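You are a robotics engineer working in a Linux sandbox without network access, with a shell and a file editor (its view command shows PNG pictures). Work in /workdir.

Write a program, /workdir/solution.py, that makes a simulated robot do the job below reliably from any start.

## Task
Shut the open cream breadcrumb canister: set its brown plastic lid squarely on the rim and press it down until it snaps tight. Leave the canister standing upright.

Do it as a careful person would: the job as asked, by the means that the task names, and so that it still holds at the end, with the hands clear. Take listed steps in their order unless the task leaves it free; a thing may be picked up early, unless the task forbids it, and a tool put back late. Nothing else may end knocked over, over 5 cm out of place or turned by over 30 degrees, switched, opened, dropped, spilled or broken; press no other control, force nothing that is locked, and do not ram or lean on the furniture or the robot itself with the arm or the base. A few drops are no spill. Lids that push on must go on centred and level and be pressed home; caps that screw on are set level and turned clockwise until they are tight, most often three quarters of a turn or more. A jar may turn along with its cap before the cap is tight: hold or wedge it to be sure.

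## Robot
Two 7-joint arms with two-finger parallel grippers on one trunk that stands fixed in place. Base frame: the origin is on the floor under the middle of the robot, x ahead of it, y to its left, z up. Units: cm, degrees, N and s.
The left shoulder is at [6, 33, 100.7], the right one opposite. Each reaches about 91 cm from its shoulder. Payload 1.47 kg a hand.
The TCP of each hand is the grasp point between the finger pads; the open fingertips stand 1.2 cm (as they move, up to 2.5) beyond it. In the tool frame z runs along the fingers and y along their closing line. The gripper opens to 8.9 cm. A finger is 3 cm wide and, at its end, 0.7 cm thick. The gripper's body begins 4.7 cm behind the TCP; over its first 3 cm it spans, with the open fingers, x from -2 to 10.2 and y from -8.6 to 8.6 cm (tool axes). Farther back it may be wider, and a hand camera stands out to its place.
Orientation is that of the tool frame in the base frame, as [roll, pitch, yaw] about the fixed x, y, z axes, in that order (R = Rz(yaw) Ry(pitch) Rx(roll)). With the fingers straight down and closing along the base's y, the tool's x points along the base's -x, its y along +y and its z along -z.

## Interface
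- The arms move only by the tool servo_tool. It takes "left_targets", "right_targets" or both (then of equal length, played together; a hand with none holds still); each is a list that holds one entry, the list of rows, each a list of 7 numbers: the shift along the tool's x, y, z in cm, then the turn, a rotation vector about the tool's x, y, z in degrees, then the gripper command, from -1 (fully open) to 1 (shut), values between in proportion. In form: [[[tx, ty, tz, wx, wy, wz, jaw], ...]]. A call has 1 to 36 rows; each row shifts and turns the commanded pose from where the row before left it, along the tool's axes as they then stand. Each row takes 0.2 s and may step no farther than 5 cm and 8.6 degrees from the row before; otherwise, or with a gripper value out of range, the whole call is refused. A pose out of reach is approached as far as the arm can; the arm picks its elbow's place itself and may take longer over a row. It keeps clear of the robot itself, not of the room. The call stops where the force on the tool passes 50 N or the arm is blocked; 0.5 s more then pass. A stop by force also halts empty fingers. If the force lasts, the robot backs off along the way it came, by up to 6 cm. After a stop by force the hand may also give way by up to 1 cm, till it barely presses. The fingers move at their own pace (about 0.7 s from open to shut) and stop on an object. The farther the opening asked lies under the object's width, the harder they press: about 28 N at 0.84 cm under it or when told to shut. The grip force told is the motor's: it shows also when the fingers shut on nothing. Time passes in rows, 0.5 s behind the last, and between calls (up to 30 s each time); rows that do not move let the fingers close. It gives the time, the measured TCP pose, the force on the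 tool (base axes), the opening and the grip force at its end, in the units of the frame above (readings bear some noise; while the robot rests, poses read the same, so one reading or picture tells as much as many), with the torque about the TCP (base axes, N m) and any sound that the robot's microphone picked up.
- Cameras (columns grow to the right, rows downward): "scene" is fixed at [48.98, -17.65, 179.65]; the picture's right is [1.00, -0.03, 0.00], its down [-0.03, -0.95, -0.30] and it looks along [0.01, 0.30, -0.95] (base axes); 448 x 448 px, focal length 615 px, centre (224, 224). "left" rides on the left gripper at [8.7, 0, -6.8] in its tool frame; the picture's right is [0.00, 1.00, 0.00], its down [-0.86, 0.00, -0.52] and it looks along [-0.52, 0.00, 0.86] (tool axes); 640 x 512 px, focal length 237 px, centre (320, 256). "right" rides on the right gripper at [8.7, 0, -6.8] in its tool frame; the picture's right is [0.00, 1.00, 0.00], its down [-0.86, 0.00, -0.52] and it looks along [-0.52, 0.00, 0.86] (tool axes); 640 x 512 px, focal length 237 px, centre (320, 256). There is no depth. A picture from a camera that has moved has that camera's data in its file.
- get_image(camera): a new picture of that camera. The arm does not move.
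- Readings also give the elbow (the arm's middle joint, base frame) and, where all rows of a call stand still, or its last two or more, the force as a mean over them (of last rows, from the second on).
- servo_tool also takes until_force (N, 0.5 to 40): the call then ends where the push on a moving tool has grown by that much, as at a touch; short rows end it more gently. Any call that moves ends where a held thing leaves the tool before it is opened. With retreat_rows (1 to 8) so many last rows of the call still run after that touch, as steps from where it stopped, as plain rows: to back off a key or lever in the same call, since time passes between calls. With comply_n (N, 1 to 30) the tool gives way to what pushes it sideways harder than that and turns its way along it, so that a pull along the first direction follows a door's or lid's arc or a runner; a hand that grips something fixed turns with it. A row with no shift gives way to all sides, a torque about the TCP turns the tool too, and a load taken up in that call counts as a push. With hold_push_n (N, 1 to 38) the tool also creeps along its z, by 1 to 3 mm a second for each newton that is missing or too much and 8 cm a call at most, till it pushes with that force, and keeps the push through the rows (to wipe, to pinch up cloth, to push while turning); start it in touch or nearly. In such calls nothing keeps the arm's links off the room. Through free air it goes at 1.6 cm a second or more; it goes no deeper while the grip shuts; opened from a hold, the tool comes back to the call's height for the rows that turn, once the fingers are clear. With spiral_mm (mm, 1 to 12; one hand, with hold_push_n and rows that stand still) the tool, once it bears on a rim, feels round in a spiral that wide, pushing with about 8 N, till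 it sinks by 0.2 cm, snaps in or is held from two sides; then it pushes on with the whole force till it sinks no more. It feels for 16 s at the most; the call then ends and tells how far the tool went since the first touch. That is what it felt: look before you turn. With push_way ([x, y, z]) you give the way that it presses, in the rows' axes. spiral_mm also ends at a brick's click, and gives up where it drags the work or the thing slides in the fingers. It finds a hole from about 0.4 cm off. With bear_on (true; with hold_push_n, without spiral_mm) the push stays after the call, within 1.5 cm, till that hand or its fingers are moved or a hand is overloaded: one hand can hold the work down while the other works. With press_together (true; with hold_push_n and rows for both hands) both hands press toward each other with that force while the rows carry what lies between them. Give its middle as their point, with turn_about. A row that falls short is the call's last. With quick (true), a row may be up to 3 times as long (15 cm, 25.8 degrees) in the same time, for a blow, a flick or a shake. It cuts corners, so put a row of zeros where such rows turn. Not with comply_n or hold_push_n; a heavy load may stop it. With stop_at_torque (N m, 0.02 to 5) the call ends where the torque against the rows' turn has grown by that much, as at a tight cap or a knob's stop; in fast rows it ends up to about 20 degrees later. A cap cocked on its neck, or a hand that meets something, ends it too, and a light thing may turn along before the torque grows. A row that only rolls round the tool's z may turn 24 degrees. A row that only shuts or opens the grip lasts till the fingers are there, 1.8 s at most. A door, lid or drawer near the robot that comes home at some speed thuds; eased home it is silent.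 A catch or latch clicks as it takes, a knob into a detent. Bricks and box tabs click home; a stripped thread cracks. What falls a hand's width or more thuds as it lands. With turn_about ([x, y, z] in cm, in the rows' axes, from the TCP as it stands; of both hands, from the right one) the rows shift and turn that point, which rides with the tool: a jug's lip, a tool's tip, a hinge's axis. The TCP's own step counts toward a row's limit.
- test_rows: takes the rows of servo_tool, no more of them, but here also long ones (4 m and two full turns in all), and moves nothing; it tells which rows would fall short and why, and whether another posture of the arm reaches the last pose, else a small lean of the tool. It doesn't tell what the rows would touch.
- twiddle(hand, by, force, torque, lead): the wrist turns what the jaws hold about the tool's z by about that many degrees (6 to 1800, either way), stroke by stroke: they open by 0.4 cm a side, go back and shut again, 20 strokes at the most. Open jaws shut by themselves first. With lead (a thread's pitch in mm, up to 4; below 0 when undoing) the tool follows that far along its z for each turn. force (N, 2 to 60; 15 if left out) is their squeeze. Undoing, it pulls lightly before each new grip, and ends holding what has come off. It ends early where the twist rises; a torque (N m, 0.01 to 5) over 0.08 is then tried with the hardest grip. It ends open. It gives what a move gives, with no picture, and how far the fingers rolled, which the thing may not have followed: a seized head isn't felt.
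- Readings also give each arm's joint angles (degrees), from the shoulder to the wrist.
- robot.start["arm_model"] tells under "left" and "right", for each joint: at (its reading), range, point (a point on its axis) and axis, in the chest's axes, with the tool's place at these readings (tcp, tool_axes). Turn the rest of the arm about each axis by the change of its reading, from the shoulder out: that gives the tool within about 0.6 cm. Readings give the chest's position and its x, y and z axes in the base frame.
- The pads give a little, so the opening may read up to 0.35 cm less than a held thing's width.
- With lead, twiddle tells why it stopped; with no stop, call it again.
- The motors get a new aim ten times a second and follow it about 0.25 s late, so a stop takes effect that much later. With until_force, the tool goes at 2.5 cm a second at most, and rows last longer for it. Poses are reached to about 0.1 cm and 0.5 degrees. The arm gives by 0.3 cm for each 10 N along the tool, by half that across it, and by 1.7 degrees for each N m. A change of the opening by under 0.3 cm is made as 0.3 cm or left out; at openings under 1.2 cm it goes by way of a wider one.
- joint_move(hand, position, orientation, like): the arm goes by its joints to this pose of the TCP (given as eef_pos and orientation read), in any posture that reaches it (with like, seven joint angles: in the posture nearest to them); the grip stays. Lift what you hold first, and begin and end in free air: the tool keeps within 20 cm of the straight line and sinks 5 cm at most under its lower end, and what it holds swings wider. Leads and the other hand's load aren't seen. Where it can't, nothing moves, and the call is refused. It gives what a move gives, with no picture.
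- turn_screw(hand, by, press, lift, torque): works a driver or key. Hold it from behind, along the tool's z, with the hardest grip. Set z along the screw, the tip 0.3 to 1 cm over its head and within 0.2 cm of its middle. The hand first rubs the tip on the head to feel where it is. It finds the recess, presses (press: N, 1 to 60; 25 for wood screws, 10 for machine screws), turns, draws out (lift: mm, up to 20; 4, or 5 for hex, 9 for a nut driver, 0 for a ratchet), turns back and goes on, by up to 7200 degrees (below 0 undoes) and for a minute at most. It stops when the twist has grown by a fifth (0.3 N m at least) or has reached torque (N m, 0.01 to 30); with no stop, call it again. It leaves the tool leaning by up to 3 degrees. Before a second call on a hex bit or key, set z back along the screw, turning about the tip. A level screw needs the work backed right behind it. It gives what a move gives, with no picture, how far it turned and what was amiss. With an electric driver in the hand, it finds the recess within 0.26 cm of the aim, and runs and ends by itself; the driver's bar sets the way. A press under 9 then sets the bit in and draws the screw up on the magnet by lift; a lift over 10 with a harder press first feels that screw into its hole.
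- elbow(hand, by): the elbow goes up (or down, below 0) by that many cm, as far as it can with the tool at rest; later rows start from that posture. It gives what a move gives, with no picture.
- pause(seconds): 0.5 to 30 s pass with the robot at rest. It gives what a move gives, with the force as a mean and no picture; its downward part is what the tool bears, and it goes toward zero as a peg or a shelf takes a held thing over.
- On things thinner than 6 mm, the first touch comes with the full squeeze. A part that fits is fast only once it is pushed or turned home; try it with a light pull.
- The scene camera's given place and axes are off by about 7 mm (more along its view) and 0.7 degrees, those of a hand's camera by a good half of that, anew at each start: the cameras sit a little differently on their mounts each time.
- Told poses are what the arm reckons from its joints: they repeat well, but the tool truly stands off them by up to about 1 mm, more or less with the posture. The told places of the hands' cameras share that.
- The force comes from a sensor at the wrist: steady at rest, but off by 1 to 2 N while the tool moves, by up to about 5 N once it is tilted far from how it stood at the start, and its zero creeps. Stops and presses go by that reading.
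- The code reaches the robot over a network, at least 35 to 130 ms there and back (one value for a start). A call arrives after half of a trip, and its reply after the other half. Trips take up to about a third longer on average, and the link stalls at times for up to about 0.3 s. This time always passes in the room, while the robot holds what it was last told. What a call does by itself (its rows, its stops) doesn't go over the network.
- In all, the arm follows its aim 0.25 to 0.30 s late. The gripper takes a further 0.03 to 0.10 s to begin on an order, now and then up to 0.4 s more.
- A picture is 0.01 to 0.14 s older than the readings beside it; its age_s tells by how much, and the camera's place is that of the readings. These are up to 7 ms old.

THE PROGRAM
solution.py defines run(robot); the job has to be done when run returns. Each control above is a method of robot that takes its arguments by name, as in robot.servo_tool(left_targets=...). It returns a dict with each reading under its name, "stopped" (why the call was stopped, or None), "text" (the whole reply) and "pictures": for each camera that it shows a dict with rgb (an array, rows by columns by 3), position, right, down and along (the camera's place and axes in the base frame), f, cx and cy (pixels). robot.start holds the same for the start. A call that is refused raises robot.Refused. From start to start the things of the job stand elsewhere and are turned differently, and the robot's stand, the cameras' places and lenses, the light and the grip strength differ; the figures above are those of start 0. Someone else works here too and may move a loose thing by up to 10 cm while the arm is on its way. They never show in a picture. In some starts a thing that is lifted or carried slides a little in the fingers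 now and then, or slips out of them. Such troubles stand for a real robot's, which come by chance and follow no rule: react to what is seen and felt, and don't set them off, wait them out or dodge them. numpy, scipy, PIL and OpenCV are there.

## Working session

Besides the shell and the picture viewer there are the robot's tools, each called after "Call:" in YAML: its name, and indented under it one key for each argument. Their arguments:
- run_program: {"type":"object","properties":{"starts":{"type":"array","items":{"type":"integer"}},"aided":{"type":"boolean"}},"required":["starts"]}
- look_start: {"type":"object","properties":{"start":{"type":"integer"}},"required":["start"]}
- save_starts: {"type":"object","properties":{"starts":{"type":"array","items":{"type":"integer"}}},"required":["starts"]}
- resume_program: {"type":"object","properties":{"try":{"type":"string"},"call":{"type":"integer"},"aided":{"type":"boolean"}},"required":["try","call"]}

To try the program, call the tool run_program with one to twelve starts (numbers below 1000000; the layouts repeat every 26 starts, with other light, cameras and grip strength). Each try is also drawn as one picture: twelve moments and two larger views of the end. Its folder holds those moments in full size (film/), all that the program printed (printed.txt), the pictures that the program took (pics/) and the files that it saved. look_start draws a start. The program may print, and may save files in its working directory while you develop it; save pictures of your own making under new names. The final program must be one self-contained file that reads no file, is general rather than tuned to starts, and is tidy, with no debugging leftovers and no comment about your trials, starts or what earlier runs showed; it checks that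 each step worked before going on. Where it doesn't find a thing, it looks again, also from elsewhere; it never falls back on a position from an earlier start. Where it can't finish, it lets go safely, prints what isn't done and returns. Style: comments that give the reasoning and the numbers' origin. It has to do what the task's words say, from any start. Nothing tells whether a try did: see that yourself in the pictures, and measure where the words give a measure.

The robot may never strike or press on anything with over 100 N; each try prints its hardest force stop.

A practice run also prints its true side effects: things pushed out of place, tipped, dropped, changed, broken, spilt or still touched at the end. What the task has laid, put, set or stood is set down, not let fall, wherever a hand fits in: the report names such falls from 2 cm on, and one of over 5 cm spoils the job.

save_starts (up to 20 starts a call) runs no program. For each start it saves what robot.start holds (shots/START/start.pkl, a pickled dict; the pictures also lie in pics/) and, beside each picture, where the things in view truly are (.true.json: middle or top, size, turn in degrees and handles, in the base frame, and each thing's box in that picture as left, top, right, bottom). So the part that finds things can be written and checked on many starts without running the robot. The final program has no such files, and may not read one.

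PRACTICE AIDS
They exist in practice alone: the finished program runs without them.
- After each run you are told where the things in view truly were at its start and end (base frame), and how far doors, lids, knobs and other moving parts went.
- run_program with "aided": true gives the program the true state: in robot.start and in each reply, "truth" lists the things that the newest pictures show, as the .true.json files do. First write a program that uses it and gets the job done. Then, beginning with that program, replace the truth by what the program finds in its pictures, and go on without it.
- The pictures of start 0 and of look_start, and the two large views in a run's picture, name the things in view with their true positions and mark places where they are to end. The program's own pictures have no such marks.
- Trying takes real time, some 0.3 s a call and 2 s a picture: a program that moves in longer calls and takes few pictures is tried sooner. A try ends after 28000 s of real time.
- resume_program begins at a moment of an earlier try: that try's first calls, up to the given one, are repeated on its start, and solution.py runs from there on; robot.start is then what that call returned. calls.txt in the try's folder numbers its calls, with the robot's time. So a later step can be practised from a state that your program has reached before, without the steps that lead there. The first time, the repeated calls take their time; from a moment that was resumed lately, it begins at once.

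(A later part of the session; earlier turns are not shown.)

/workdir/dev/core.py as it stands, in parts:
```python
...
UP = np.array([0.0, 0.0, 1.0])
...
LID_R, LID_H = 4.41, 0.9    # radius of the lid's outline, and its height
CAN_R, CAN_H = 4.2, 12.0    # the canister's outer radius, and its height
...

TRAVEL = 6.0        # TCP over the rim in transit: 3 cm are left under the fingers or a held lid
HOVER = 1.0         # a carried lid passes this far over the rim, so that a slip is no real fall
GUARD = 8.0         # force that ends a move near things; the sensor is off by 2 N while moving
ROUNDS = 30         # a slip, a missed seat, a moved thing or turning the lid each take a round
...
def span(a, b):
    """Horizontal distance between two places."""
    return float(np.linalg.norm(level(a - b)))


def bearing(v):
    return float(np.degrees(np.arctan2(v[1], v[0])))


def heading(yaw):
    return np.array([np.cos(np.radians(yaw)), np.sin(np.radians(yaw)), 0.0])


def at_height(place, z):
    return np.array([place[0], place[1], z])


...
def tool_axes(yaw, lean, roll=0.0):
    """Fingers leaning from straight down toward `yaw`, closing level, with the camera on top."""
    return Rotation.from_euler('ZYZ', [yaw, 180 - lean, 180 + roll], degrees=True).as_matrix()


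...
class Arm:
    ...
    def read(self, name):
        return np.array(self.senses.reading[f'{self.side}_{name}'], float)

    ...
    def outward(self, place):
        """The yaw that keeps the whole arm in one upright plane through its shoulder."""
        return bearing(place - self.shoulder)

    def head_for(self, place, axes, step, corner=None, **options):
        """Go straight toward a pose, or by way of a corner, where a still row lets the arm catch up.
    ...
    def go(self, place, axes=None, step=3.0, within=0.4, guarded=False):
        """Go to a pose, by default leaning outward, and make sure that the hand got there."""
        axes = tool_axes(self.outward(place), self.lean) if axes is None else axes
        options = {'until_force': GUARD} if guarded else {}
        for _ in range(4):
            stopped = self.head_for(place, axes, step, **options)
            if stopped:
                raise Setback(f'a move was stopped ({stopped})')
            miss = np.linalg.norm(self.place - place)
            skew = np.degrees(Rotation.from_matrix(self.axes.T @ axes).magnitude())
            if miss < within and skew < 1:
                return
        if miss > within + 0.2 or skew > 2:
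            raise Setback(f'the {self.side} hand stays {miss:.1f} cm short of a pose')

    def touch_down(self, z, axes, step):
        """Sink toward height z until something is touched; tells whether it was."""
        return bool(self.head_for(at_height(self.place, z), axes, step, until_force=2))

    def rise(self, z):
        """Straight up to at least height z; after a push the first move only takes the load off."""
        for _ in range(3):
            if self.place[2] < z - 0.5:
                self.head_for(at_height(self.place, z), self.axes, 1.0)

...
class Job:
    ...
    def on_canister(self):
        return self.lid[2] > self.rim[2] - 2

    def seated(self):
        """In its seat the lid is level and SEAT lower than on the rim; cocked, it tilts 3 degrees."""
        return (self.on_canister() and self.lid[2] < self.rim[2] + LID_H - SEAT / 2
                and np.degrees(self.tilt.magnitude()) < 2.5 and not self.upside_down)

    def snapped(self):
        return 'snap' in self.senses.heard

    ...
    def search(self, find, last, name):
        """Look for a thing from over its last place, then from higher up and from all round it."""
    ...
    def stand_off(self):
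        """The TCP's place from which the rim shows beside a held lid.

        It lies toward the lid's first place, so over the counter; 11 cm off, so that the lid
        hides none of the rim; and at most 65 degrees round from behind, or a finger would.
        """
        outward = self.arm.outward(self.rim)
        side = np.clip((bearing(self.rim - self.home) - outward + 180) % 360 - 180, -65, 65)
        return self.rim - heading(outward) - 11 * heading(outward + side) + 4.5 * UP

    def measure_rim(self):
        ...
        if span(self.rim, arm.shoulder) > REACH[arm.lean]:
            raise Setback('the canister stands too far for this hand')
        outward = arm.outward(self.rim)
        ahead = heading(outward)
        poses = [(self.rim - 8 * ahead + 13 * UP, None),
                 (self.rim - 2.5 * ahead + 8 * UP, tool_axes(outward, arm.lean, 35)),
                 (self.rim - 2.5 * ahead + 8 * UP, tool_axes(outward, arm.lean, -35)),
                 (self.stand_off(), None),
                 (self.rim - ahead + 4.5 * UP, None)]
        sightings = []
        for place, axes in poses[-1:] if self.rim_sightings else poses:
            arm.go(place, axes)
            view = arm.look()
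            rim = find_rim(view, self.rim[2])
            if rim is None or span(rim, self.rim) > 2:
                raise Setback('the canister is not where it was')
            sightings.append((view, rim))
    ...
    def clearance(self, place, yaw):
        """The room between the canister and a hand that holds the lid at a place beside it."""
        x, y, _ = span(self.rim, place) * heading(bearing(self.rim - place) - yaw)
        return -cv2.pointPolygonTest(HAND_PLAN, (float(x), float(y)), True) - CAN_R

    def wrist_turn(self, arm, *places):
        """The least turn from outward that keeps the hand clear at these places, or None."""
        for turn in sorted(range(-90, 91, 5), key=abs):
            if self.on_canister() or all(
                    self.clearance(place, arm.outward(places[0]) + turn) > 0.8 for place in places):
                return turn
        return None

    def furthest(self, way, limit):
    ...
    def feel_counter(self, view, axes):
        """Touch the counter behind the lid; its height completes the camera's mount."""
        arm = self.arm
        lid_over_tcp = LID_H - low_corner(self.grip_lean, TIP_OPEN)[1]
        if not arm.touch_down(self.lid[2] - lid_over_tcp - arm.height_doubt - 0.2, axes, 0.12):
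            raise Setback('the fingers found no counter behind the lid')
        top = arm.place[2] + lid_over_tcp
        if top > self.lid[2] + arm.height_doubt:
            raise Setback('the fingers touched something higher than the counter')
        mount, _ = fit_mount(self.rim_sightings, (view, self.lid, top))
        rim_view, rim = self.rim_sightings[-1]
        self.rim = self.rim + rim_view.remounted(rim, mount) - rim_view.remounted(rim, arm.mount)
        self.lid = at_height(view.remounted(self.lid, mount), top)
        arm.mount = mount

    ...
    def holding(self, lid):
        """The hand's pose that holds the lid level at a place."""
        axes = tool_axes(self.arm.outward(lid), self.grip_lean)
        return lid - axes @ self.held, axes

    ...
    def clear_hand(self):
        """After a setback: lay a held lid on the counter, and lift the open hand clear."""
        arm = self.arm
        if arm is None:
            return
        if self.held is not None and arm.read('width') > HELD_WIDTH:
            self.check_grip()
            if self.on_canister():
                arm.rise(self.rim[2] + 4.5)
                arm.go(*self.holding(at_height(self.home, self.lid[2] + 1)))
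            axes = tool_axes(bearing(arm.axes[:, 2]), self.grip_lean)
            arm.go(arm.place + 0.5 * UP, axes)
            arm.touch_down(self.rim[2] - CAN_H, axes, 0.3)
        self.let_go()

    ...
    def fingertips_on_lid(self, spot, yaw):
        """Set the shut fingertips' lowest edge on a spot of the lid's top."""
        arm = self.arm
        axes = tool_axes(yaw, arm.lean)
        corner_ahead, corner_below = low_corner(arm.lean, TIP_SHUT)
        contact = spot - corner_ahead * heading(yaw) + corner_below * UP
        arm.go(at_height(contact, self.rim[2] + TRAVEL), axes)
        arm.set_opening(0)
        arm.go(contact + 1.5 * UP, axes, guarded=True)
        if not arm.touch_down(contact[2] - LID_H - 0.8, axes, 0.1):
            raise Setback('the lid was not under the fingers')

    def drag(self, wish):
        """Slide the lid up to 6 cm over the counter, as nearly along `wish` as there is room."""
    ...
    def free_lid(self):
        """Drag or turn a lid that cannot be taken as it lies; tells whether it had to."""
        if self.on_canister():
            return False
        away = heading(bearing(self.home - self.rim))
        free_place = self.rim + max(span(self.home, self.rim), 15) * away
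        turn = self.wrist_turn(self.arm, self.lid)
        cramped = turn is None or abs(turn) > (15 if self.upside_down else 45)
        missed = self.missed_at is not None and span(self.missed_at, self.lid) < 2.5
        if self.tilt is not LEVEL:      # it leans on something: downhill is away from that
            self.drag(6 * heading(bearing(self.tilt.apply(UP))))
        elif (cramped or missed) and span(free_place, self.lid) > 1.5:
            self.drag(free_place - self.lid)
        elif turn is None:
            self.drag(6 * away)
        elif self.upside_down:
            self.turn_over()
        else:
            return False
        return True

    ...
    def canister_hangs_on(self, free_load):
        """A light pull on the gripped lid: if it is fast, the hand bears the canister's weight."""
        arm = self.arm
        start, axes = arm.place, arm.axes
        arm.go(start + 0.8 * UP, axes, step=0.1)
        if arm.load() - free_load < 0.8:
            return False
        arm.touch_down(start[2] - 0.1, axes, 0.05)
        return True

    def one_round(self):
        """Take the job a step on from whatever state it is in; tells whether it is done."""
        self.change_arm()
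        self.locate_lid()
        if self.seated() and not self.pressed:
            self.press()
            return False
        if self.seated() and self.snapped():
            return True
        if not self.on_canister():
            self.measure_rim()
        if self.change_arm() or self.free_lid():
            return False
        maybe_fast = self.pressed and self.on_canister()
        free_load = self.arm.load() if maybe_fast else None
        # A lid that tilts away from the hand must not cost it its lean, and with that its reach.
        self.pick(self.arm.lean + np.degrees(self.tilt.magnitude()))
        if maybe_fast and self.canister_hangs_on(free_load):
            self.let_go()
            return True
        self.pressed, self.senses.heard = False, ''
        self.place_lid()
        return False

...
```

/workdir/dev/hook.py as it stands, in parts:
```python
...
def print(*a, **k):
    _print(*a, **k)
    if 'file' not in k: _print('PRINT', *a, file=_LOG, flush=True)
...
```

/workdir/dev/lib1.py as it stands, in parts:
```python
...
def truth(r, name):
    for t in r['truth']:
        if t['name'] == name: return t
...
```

Call:
run_program:
  starts: [26,27,28,29,30,31,32,33,34,35,37,38]
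  aided: true

```text
start 26: the program ran to its end; ended at 181 s after 117 calls; force stops 0; side effects: none; picture: runs/027_start26/film.png
truly, at the start (base frame, cm): breadcrumb canister middle [67.5, 14.9, 96.0], turned 174.0 degrees; breadcrumb canister lid middle [55.9, -10.6, 90.4], turned -135.0 degrees
truly, at the end (base frame, cm): breadcrumb canister middle [67.5, 14.8, 96.0], turned 174.0 degrees
truly, parts that move: top right drawer unit drawer slides from 0 (shut) to 475 (open) mm: 0 at the start, 0 to 0 on the way, 0 at the end; second right drawer unit drawer slides from 0 (shut) to 475 (open) mm: 0 at the start, 0 to 0 on the way, 0 at the end; third right drawer unit drawer slides from 0 (shut) to 475 (open) mm: 0 at the start, 0 to 0 on the way, 0 at the end
Starting over, as the lid has slipped out of the fingers.
Done: the lid is snapped tight and the canister stands upright.

start 27: the program ran to its end; ended at 282 s after 177 calls; force stops 0; side effects: none; picture: runs/027_start27/film.png
truly, at the start (base frame, cm): breadcrumb canister middle [84.4, 6.6, 96.0], turned -85.0 degrees; breadcrumb canister lid middle [52.3, -14.1, 90.4], turned -135.0 degrees
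truly, at the end (base frame, cm): breadcrumb canister middle [84.4, 6.6, 96.0], turned -85.0 degrees
truly, parts that move: top right drawer unit drawer slides from 0 (shut) to 475 (open) mm: 0 at the start, 0 to 0 on the way, 0 at the end; second right drawer unit drawer slides from 0 (shut) to 475 (open) mm: 0 at the start, 0 to 0 on the way, 0 at the end; third right drawer unit drawer slides from 0 (shut) to 475 (open) mm: 0 at the start, 0 to 0 on the way, 0 at the end
Starting over, as the lid has slipped out of the fingers.
Starting over, as the lid has slipped out of the fingers.
Done: the lid is snapped tight and the canister stands upright.

start 28: the program ran to its end; ended at 115 s after 72 calls; force stops 0; side effects: none; picture: runs/027_start28/film.png
truly, at the start (base frame, cm): breadcrumb canister middle [54.0, 4.7, 96.0], turned 151.0 degrees; breadcrumb canister lid middle [45.3, -7.1, 90.4], turned -135.0 degrees
truly, at the end (base frame, cm): breadcrumb canister middle [54.1, 4.6, 96.0], turned 151.0 degrees
truly, parts that move: top right drawer unit drawer slides from 0 (shut) to 475 (open) mm: 0 at the start, 0 to 0 on the way, 0 at the end; second right drawer unit drawer slides from 0 (shut) to 475 (open) mm: 0 at the start, 0 to 0 on the way, 0 at the end; third right drawer unit drawer slides from 0 (shut) to 475 (open) mm: 0 at the start, 0 to 0 on the way, 0 at the end
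Done: the lid is snapped tight and the canister stands upright.

start 29: the program ran to its end; ended at 164 s after 114 calls; force stops 0; side effects: none; picture: runs/027_start29/film.png
truly, at the start (base frame, cm): breadcrumb canister middle [53.3, 2.8, 96.0], turned 138.0 degrees; breadcrumb canister lid middle [45.3, -7.1, 90.4], turned -135.0 degrees
truly, at the end (base frame, cm): breadcrumb canister middle [53.4, 2.9, 96.0], turned 138.0 degrees
truly, parts that move: top right drawer unit drawer slides from 0 (shut) to 475 (open) mm: 0 at the start, 0 to 0 on the way, 0 at the end; second right drawer unit drawer slides from 0 (shut) to 475 (open) mm: 0 at the start, 0 to 0 on the way, 0 at the end; third right drawer unit drawer slides from 0 (shut) to 475 (open) mm: 0 at the start, 0 to 0 on the way, 0 at the end
Starting over, as the lid has slipped out of the fingers.
Done: the lid is snapped tight and the canister stands upright.

start 30: the program ran to its end; ended at 127 s after 83 calls; force stops 0; side effects: none; picture: runs/027_start30/film.png
truly, at the start (base frame, cm): breadcrumb canister middle [73.2, 24.1, 96.0], turned 24.0 degrees; breadcrumb canister lid middle [52.3, -7.1, 90.4], turned -135.0 degrees
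truly, at the end (base frame, cm): breadcrumb canister middle [73.2, 24.1, 96.0], turned 25.0 degrees
truly, parts that move: top right drawer unit drawer slides from 0 (shut) to 475 (open) mm: 0 at the start, 0 to 0 on the way, 0 at the end; second right drawer unit drawer slides from 0 (shut) to 475 (open) mm: 0 at the start, 0 to 0 on the way, 0 at the end; third right drawer unit drawer slides from 0 (shut) to 475 (open) mm: 0 at the start, 0 to 0 on the way, 0 at the end
Done: the lid is snapped tight and the canister stands upright.

start 31: the program ran to its end; ended at 193 s after 128 calls; force stops 0; side effects: none; picture: runs/027_start31/film.png
truly, at the start (base frame, cm): breadcrumb canister middle [72.1, 14.5, 96.0], turned 176.0 degrees; breadcrumb canister lid middle [55.9, -10.6, 90.4], turned -135.0 degrees
truly, at the end (base frame, cm): breadcrumb canister middle [72.1, 14.5, 96.0], turned 176.0 degrees
truly, parts that move: top right drawer unit drawer slides from 0 (shut) to 475 (open) mm: 0 at the start, 0 to 0 on the way, 0 at the end; second right drawer unit drawer slides from 0 (shut) to 475 (open) mm: 0 at the start, 0 to 0 on the way, 0 at the end; third right drawer unit drawer slides from 0 (shut) to 475 (open) mm: 0 at the start, 0 to 0 on the way, 0 at the end
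Starting over, as the lid has slipped out of the fingers.
Done: the lid is snapped tight and the canister stands upright.

start 32: the program ran to its end; ended at 119 s after 78 calls; force stops 0; side effects: none; picture: runs/027_start32/film.png
truly, at the start (base frame, cm): breadcrumb canister middle [63.7, 10.5, 96.0], turned 36.0 degrees; breadcrumb canister lid middle [48.8, -10.6, 90.4], turned -135.0 degrees
truly, at the end (base frame, cm): breadcrumb canister middle [63.7, 10.5, 96.0], turned 36.0 degrees
truly, parts that move: top right drawer unit drawer slides from 0 (shut) to 475 (open) mm: 0 at the start, 0 to 0 on the way, 0 at the end; second right drawer unit drawer slides from 0 (shut) to 475 (open) mm: 0 at the start, 0 to 0 on the way, 0 at the end; third right drawer unit drawer slides from 0 (shut) to 475 (open) mm: 0 at the start, 0 to 0 on the way, 0 at the end
Done: the lid is snapped tight and the canister stands upright.

start 33: the program ran to its end; ended at 182 s after 118 calls; force stops 0; side effects: none; picture: runs/027_start33/film.png
truly, at the start (base frame, cm): breadcrumb canister middle [66.4, -8.5, 96.0], turned 69.0 degrees; breadcrumb canister lid middle [52.3, -14.1, 90.4], turned -135.0 degrees
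truly, at the end (base frame, cm): breadcrumb canister middle [66.4, -8.5, 96.0], turned 69.0 degrees
truly, parts that move: top right drawer unit drawer slides from 0 (shut) to 475 (open) mm: 0 at the start, 0 to 0 on the way, 0 at the end; second right drawer unit drawer slides from 0 (shut) to 475 (open) mm: 0 at the start, 0 to 0 on the way, 0 at the end; third right drawer unit drawer slides from 0 (shut) to 475 (open) mm: 0 at the start, 0 to 0 on the way, 0 at the end
Starting over, as the lid has slipped out of the fingers.
Done: the lid is snapped tight and the canister stands upright.

start 34: the program ran to its end; ended at 117 s after 75 calls; force stops 0; side effects: none; picture: runs/027_start34/film.png
truly, at the start (base frame, cm): breadcrumb canister middle [63.8, 6.7, 96.0], turned -6.0 degrees; breadcrumb canister lid middle [52.3, -14.1, 90.4], turned -135.0 degrees
truly, at the end (base frame, cm): breadcrumb canister middle [63.8, 6.6, 96.0], turned -6.0 degrees
truly, parts that move: top right drawer unit drawer slides from 0 (shut) to 475 (open) mm: 0 at the start, 0 to 0 on the way, 0 at the end; second right drawer unit drawer slides from 0 (shut) to 475 (open) mm: 0 at the start, 0 to 0 on the way, 0 at the end; third right drawer unit drawer slides from 0 (shut) to 475 (open) mm: 0 at the start, 0 to 0 on the way, 0 at the end
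Done: the lid is snapped tight and the canister stands upright.

start 35: the program ran to its end; ended at 134 s after 84 calls; force stops 0; side effects: none; picture: runs/027_start35/film.png
truly, at the start (base frame, cm): breadcrumb canister middle [71.5, 26.4, 96.0], turned -1.0 degrees; breadcrumb canister lid middle [48.8, -3.5, 90.4], turned -135.0 degrees
truly, at the end (base frame, cm): breadcrumb canister middle [71.5, 26.4, 96.0], turned -1.0 degrees; breadcrumb canister lid middle [71.5, 26.4, 101.9], turned -100.0 degrees
truly, parts that move: top right drawer unit drawer slides from 0 (shut) to 475 (open) mm: 0 at the start, 0 to 0 on the way, 0 at the end; second right drawer unit drawer slides from 0 (shut) to 475 (open) mm: 0 at the start, 0 to 0 on the way, 0 at the end; third right drawer unit drawer slides from 0 (shut) to 475 (open) mm: 0 at the start, 0 to 0 on the way, 0 at the end
Done: the lid is snapped tight and the canister stands upright.

start 37: the program ran to its end; ended at 126 s after 83 calls; force stops 0; side effects: none; picture: runs/027_start37/film.png
truly, at the start (base frame, cm): breadcrumb canister middle [51.2, 54.8, 96.0], turned -46.0 degrees; breadcrumb canister lid middle [47.0, 32.0, 90.4], turned -90.0 degrees
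truly, at the end (base frame, cm): breadcrumb canister middle [51.2, 54.8, 96.0], turned -46.0 degrees; breadcrumb canister lid middle [51.2, 54.8, 101.9], turned -63.0 degrees
truly, parts that move: top right drawer unit drawer slides from 0 (shut) to 475 (open) mm: 0 at the start, 0 to 0 on the way, 0 at the end; second right drawer unit drawer slides from 0 (shut) to 475 (open) mm: 0 at the start, 0 to 0 on the way, 0 at the end; third right drawer unit drawer slides from 0 (shut) to 475 (open) mm: 0 at the start, 0 to 0 on the way, 0 at the end
Done: the lid is snapped tight and the canister stands upright.

start 38: the program ran to its end; ended at 131 s after 82 calls; force stops 0; side effects: none; picture: runs/027_start38/film.png
truly, at the start (base frame, cm): breadcrumb canister middle [69.3, -2.1, 96.0], turned -175.0 degrees; breadcrumb canister lid middle [52.3, -14.1, 90.4], turned -135.0 degrees
truly, at the end (base frame, cm): breadcrumb canister middle [69.3, -2.1, 96.0], turned -175.0 degrees
truly, parts that move: top right drawer unit drawer slides from 0 (shut) to 475 (open) mm: 0 at the start, 0 to 0 on the way, 0 at the end; second right drawer unit drawer slides from 0 (shut) to 475 (open) mm: 0 at the start, 0 to 0 on the way, 0 at the end; third right drawer unit drawer slides from 0 (shut) to 475 (open) mm: 0 at the start, 0 to 0 on the way, 0 at the end
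Done: the lid is snapped tight and the canister stands upright.
```

```bash
cd /workdir; cat > dev/sm2.py <<'EOF'
import sys,re
# one line per start: where slips happened, how the lid landed, where the snap came, the end state
for d in sys.argv[1:]:
    L=[re.sub(r' +',' ',l.rstrip()) for l in open(d+'/log.txt')]; out=[]; want=False; truth=''; offs=[]
    for l in L:
        if ' IMG ' in l: truth=l.split('true ')[1].replace('[ ','[').replace(' ]',']')
        if 'left the tool' in l: m=re.search(r'\[(.*?)\]',l.split('servo')[1].split('}')[-1]); out.append('SLIP@'+l.split()[1].split('/')[-1]+'['+m[1].strip()+']'); want=True
        if l.startswith('PRINT') and 'slipped' not in l and 'Done' not in l: out.append(l[6:90]); want=True
        if l.startswith('PRINT') and 'slipped' in l: want=True
        if l.startswith(' == locate_lid') and want: out.append('->'+truth.split(' rim')[0][4:]); want=False
        for k in ('drag','turn_over','check_rim','canister_hangs_on'):
            if l.startswith(' == '+k): out.append(k)
        if l.startswith(' == try_seat'): out.append('seat' if 'True' in l else 'MISS')
        if l.startswith(' == canister_unmoved') and 'False' in l: out.append('moved?')
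        if l.endswith('snap'): out.append('snap@'+l.split()[1].split('/')[-1])
        if 'Error' in l: out.append(l)
    print(d.split('start')[1],*out,'| END',truth)
EOF
python dev/sm2.py runs/027_start*
```

```text
26 SLIP@carry[59.98 1.23 94.09] ->[59.2 -3.7 90.9 0.] seat snap@press | END lid [67.5 14.8 102.4 0.] rim [67.5 14.8 102. 0.]
27 SLIP@carry[79.78 4.78 105.4] ->[74.2 0. 90.9 180.] SLIP@turn_over[73.1 0.58 98.28] ->[74.4 -0.2 90.9 180.] turn_over seat snap@press | END lid [84.4 6.6 102.4 0.] rim [84.4 6.6 102. 0.]
28 seat snap@press | END lid [54.1 4.6 102.4 0.] rim [54.1 4.6 102. 0.]
29 SLIP@carry[49.45 -1.49 105.39] ->[47.3 -5.1 90.9 0.] seat snap@press | END lid [53.4 2.9 102.4 0.] rim [53.4 2.9 102. 0.]
30 seat snap@press | END lid [73.2 24.1 102.4 0.] rim [73.2 24.1 102. 0.]
31 SLIP@carry[62.31 1.3 94.12] ->[62. -1. 90.9 0.] MISS check_rim seat snap@press | END lid [72.1 14.5 102.4 0.] rim [72.1 14.5 102. 0.]
32 seat snap@press | END lid [63.7 10.5 102.4 0.] rim [63.7 10.5 102. 0.]
33 SLIP@carry[60.52 -10.76 105.38] ->[56.6 -11.4 90.9 0.] seat snap@press | END lid [66.4 -8.5 102.4 0.] rim [66.4 -8.5 102. 0.]
34 seat snap@press | END lid [63.8 6.6 102.4 0.] rim [63.8 6.6 102. 0.]
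35 seat snap@press | END lid [71.5 26.4 102.4 0.] rim [71.5 26.4 102. 0.]
37 seat snap@press | END lid [51.2 54.8 102.4 0.] rim [51.2 54.8 102. 0.]
38 seat snap@press | END lid [69.3 -2.1 102.4 0.] rim [69.3 -2.1 102. 0.]
```

```bash
cd /workdir && grep -n -E "try_seat|check_rim|== pick|== carry|## off" runs/027_start31/log.txt | grep -v "servo.*8.0" | sed -E 's/ +/ /g' | cut -c1-175; for d in runs/027_start*; do echo -n "$(basename $d) "; grep "## off" $d/log.txt | tr '\n' ' '; grep -c "try_seat/see_held" $d/log.txt; done
```

```text
41: == pick lid [ 56. -10.65 90.84] rim [ 72.12 14.41 102.05] tilt 0.0 held [-0.13 -0.05 1.7 ] None [-0.26 0.34 0.38 -0.37 0.24 0.41]
74: == pick lid [62.19 -1.09 90.85] rim [ 72.11 14.41 102.1 ] tilt 0.0 held [-0.16 -0.03 1.68] None [-0.26 0.35 0.37 -0.37 0.24 0.41]
80: == carry lid [ 72.16 14.44 103.93] rim [ 72.11 14.41 102.1 ] tilt 0.0 held [-0.16 -0.03 1.68] None 
82:77 place_lid/try_seat/see_held/see_lid IMG left true lid [ 72. 14.4 103.6 0. ] rim [ 72.1 14.5 102. 0. ]
85:80 place_lid/try_seat/see_held/see_lid IMG left true lid [ 72. 14.4 103.6 0. ] rim [ 72.1 14.5 102. 0. ]
88:83 place_lid/try_seat/see_held/see_lid IMG left true lid [ 72. 14.5 103.5 0. ] rim [ 72.1 14.5 102. 0. ]
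91:86 place_lid/try_seat/see_held/see_lid IMG left true lid [ 72. 14.4 103.5 0. ] rim [ 72.1 14.5 102. 0. ]
93:87 place_lid/try_seat servo l n29 {'until_f': 2} [ 71.07 14.69 103.69] [-179.9 -45.1 -15.7] F [0.4 0. 2.2] w 8.72 q [20, 13, -5, 110, 3, 12, -2] t 139.9 
94: ## off [ 0.01 -0.01 0.24]
95: == try_seat lid [ 72.12 14.4 102.34] rim [ 72.11 14.41 102.1 ] tilt 0.0 held [-0.19 0. 1.72] False 
96:88 place_lid/check_rim servo l n3 [ 71.07 14.72 106.44] [-180. -45. -15.7] F [ 0.5 0.2 -0.1] w 8.72 q [20, 12, -5, 107, 3, 16, -2] t 141.1 
97:89 place_lid/check_rim servo l n4 [ 63.95 6.35 106.54] [-180. -45.1 -24.5] F [ 0.2 0.2 -0.1] w 8.72 q [26, 4, -1, 116, 0, 14, 0] t 142.5 
98:91 place_lid/check_rim/see_held/see_lid IMG left true lid [ 64.9 6. 105.4 0. ] rim [ 72.1 14.5 102. 0. ]
101:92 place_lid/check_rim servo l n4 [ 71.1 14.62 105.74] [-179.6 -45.2 -16.4] F [ 0.2 -0.3 0. ] w 8.64 q [20, 12, -4, 108, 3, 15, -2] t 145.2 
102: == check_rim lid [ 64.96 5.87 105.24] rim [ 72.11 14.41 102.1 ] tilt 0.0 held [-0.17 -0. 1.7 ] None 
104:95 place_lid/<genexpr>/try_seat/see_held/see_lid IMG left true lid [ 72.2 14.5 103.4 1. ] rim [ 72.1 14.5 102. 0. ]
107:98 place_lid/<genexpr>/try_seat/see_held/see_lid IMG left true lid [ 72. 14.5 103.5 1. ] rim [ 72.1 14.5 102. 0. ]
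110:101 place_lid/<genexpr>/try_seat/see_held/see_lid IMG left true lid [ 72. 14.4 103.5 1. ] rim [ 72.1 14.5 102. 0. ]
112:102 place_lid/<genexpr>/try_seat servo l n29 {'until_f': 2} [ 70.98 14.73 103.88] [179.8 -44.9 -15.8] F [0.4 0.2 1.3] w 8.64 q [19, 13, -4, 110, 4, 12, -3] t 158.4 stopped
113: ## off [ 0. -0.01 0.31]
114: == try_seat lid [ 72.11 14.39 102.41] rim [ 72.11 14.41 102.1 ] tilt 0.0 held [-0.2 0.01 1.87] True 
027_start26   ## off [ 0.01 -0.02  0.28] 3
027_start27   ## off [-0.   -0.02  0.35] 2
027_start28   ## off [0.03 0.   0.29] 1
027_start29   ## off [0.01 0.   0.38] 3
027_start30   ## off [ 0.04 -0.02  0.33] 2
027_start31   ## off [ 0.01 -0.01  0.24]   ## off [ 0.   -0.01  0.31] 7
027_start32   ## off [-0.03  0.01  0.33] 2
027_start33   ## off [0.02 0.   0.35] 4
027_start34   ## off [-0.02  0.01  0.27] 1
027_start35   ## off [0.01 0.04 0.31] 4
027_start37   ## off [ 0.02 -0.02  0.31] 4
027_start38   ## off [0.01 0.01 0.34] 4
```

```bash
cd /workdir && python - <<'EOF'
s=open('dev/core.py').read()
def rep(a,b):
    global s
    assert s.count(a)==1,(s.count(a),a)
    s=s.replace(a,b)
rep('''    def touch_down(self, z, axes, step):
        """Sink toward height z until something is touched; tells whether it was."""
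        return bool(self.head_for(at_height(self.place, z), axes, step, until_force=2))
''','''    def touch_down(self, z, axes, step):
        """Sink until something is touched, at height z at the lowest; tells whether it was."""
        # The arm lags and gives, so it aims 0.5 cm deeper; 2 N is just above the sensor's error.
        return bool(self.head_for(at_height(self.place, z - 0.5), axes, step, until_force=2))
''')
rep("self.lid[2] - lid_over_tcp - arm.height_doubt - 0.2, axes, 0.12)","self.lid[2] - lid_over_tcp - arm.height_doubt, axes, 0.12)")
rep("arm.touch_down(contact[2] - LID_H - 0.8, axes, 0.1)","arm.touch_down(contact[2] - LID_H - 0.4, axes, 0.1)")
rep("arm.touch_down(start[2] - 0.1, axes, 0.05)","arm.touch_down(start[2] + 0.3, axes, 0.05)")
rep('''        for turn in sorted(range(-90, 91, 5), key=abs):
            if self.on_canister() or all(
                    self.clearance(place, arm.outward(places[0]) + turn) > 0.8 for place in places):
                return turn
        return None
''','''        low = [place for place in places if place[2] < self.rim[2] - 2]
        for turn in sorted(range(-90, 91, 5), key=abs):
            if all(self.clearance(place, arm.outward(places[0]) + turn) > 0.8 for place in low):
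                return turn
        return None

    def free_place(self):
        """The lid's first place, or beyond it so as to leave the hand room beside the canister."""
        away = heading(bearing(self.home - self.rim))
        return self.rim + max(span(self.home, self.rim), 15) * away - (CAN_H - LID_H) * UP
''')
rep('''            if self.on_canister():
                arm.rise(self.rim[2] + 4.5)
                arm.go(*self.holding(at_height(self.home, self.lid[2] + 1)))
            axes = tool_axes(bearing(arm.axes[:, 2]), self.grip_lean)
            arm.go(arm.place + 0.5 * UP, axes)
            arm.touch_down(self.rim[2] - CAN_H, axes, 0.3)
''','''            place, yaw = arm.place + 0.5 * UP, bearing(arm.axes[:, 2])
            if self.on_canister():
                arm.rise(self.rim[2] + BESIDE)
                place = at_height(self.free_place(), arm.place[2])
                yaw = arm.outward(place) + (self.wrist_turn(arm, self.free_place()) or 0)
            axes = tool_axes(yaw, self.grip_lean)
            arm.go(place, axes)
            arm.touch_down(self.rim[2] - CAN_H + LID_H, axes, 0.3)
''')
rep('''        away = heading(bearing(self.home - self.rim))
        free_place = self.rim + max(span(self.home, self.rim), 15) * away
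        turn =''','''        turn =''')
rep('''        elif (cramped or missed) and span(free_place, self.lid) > 1.5:
            self.drag(free_place - self.lid)
        elif turn is None:
            self.drag(6 * away)
''','''        elif (cramped or missed) and span(self.free_place(), self.lid) > 1.5:
            self.drag(self.free_place() - self.lid)
        elif turn is None:
            self.drag(self.lid - self.rim)
''')
rep('''        if self.seated() and not self.pressed:
''','''        if not self.pressed and (self.seated() or self.snapped()):
''')
rep('''TRAVEL = 6.0        # TCP over the rim in transit: 3 cm are left under the fingers or a held lid
''','''TRAVEL = 6.0        # TCP over the rim in transit: 3 cm are left under the fingers or a held lid
BESIDE = 4.5        # the same for a close look at the rim, with half of that room
''')
rep("11 * heading(outward + side) + 4.5 * UP","11 * heading(outward + side) + BESIDE * UP")
rep("(self.rim - ahead + 4.5 * UP, None)","(self.rim - ahead + BESIDE * UP, None)")
rep('''        for _ in range(4):
            arm.rise(self.rim[2] + 4.5)''','''        for _ in range(4):
            arm.rise(self.rim[2] + BESIDE)''')
open('dev/core.py','w').write(s)
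EOF
awk 'length>100{print FILENAME": "FNR": "length}' dev/core.py; python -m pyflakes dev/core.py 2>&1 | head; sed -n '/^class Job/,$p' dev/core.py | sed -n 1,140p
```

```text
dev/core.py: 409: 101
dev/core.py: 448: 101
dev/core.py: 509: 102
dev/core.py: 585: 102
dev/core.py: 680: 102
python3.13: No module named pyflakes
class Job:
    def __init__(self, robot):
        self.robot = robot
        self.senses = Senses(robot.start)
        self.arms = [Arm(robot, side, self.senses) for side in SHOULDER]
        self.arm = None             # the arm that does the job
        self.rim = self.lid = None  # where they were last seen
        self.tilt = LEVEL           # the lid's
        self.upside_down = False
        self.home = None            # where the lid was first found: free counter for certain
        self.missed_at = None       # where the lid lay when it last could not be taken
        self.rim_sightings = []     # the views that fix the working hand's camera
        self.held = None            # the lid's place in the tool's frame while it is held
        self.grip_lean = None       # the hand's lean at which the held lid is level
        self.set_on_before = False  # whether the lid was ever let go as seated
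        self.pressed = False        # whether the lid was pressed since it was last set down

    def on_canister(self):
        return self.lid[2] > self.rim[2] - 2

    def seated(self):
        """In its seat the lid is level and SEAT lower than on the rim; cocked, it tilts 3 degrees."""
        return (self.on_canister() and self.lid[2] < self.rim[2] + LID_H - SEAT / 2
                and np.degrees(self.tilt.magnitude()) < 2.5 and not self.upside_down)

    def snapped(self):
        return 'snap' in self.senses.heard

    # Finding the things

    def scene(self):
        return View(self.robot.get_image(camera='scene')['pictures']['scene'])

    def first_views(self):
        """The pictures at hand, then the scene with the arms aside, then each hand from above."""
        for camera in ('scene', 'left', 'right'):
            yield View(self.robot.start['pictures'][camera])
        for arm in self.arms:
            arm.park()
        yield self.scene()
        for arm in self.arms:
            for yaw in (0, -35 * np.sign(arm.shoulder[1])):
                arm.swing_to(arm.shoulder + 52 * heading(yaw) + 23 * UP, arm.lean)
                yield arm.look()
            arm.park()

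    def survey(self):
        """Find both things roughly. The lid lies on the counter and so tells the rim's height."""
        views = []
        for view in self.first_views():
            views.append(view)
            if self.lid is None:
                self.lid = self.home = find_lid(view)
            while views and self.lid is not None:
                self.rim = find_rim(views.pop(0), self.lid[2] - LID_H + CAN_H)
                if self.rim is not None:
                    return
        raise GiveUp('the lid was not found' if self.lid is None else 'the canister was not found')

    def search(self, find, last, name):
        """Look for a thing from over its last place, then from higher up and from all round it."""
        arm = self.arm
        stations = [(last, TRAVEL + 2), (last, TRAVEL + 8)]
        stations += [(place, TRAVEL + 8) for place in ring(last, 16, 5)]
        arm.rise(self.rim[2] + TRAVEL)
        for place, height in stations + [(None, None)]:
            if place is not None:
                arm.hover(place, self.rim[2] + height)
            view = self.scene() if place is None else arm.look()
            found = find(view)
            if found is not None:
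                return found, view
        raise GiveUp(f'the {name} is no longer to be found')

    def search_rim(self, last):
        return self.search(lambda view: find_rim(view, self.rim[2]), last, 'canister')[0]

    def locate_lid(self):
        """See from right above the lid which side is up, and with a slanting view how it tilts."""
        def find(view):
            lid = find_lid(view)
            return lid if lid is not None and -CAN_H - 3 < lid[2] - self.rim[2] < 4 else None

        arm = self.arm
        for _ in range(3):
            last = self.lid
            self.lid, above = self.search(find, last, 'lid')
            if span(last, self.lid) < 4:
                break
        self.upside_down = shows_underside(above, self.lid)
        # About 30 degrees off upright, and from a little to one side, which needs less room.
        way = heading(arm.outward(self.lid) + 30)
        arm.hover(self.lid - 0.55 * (above.eye[2] - self.lid[2]) * way, self.rim[2] + TRAVEL)
        self.lid, self.tilt, share = fit_circle([above, arm.look()], self.lid, LID_R, (0,),
                                                trace_lid_top)
        if share < 0.6:
            raise Setback('the two views of the lid disagree')
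        # On the counter the tilt is good to 4 degrees; propped on a thing 1 cm high, it is 7 or more.
        if not self.on_canister() and (np.degrees(self.tilt.magnitude()) < 7
                                       or span(self.lid, self.home) < 2):
            self.tilt = LEVEL
        if self.seated() or (self.on_canister() and span(self.lid, self.rim) > CAN_R):
            self.rim = at_height(self.lid, self.rim[2])     # the lid shows where the canister is

    def stand_off(self):
        """The TCP's place from which the rim shows beside a held lid.

        It lies toward the lid's first place, so over the counter; 11 cm off, so that the lid
        hides none of the rim; and at most 65 degrees round from behind, or a finger would.
        """
        outward = self.arm.outward(self.rim)
        side = np.clip((bearing(self.rim - self.home) - outward + 180) % 360 - 180, -65, 65)
        return self.rim - heading(outward) - 11 * heading(outward + side) + BESIDE * UP

    def measure_rim(self):
        """Measure the rim; the first time from five poses, which gives the camera's true mount.

        The last pose is the one in which the lid is to be set on, so that what error is left in
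        the camera and the arm is the same for the rim and for the held lid, and cancels.
        """
        arm = self.arm
        self.rim = self.search_rim(self.rim)
        if span(self.rim, arm.shoulder) > REACH[arm.lean]:
            raise Setback('the canister stands too far for this hand')
        outward = arm.outward(self.rim)
        ahead = heading(outward)
        poses = [(self.rim - 8 * ahead + 13 * UP, None),
                 (self.rim - 2.5 * ahead + 8 * UP, tool_axes(outward, arm.lean, 35)),
                 (self.rim - 2.5 * ahead + 8 * UP, tool_axes(outward, arm.lean, -35)),
                 (self.stand_off(), None),
                 (self.rim - ahead + BESIDE * UP, None)]
        sightings = []
        for place, axes in poses[-1:] if self.rim_sightings else poses:
            arm.go(place, axes)
            view = arm.look()
            rim = find_rim(view, self.rim[2])
            if rim is None or span(rim, self.rim) > 2:
                raise Setback('the canister is not where it was')
            sightings.append((view, rim))
        if not self.rim_sightings:
```

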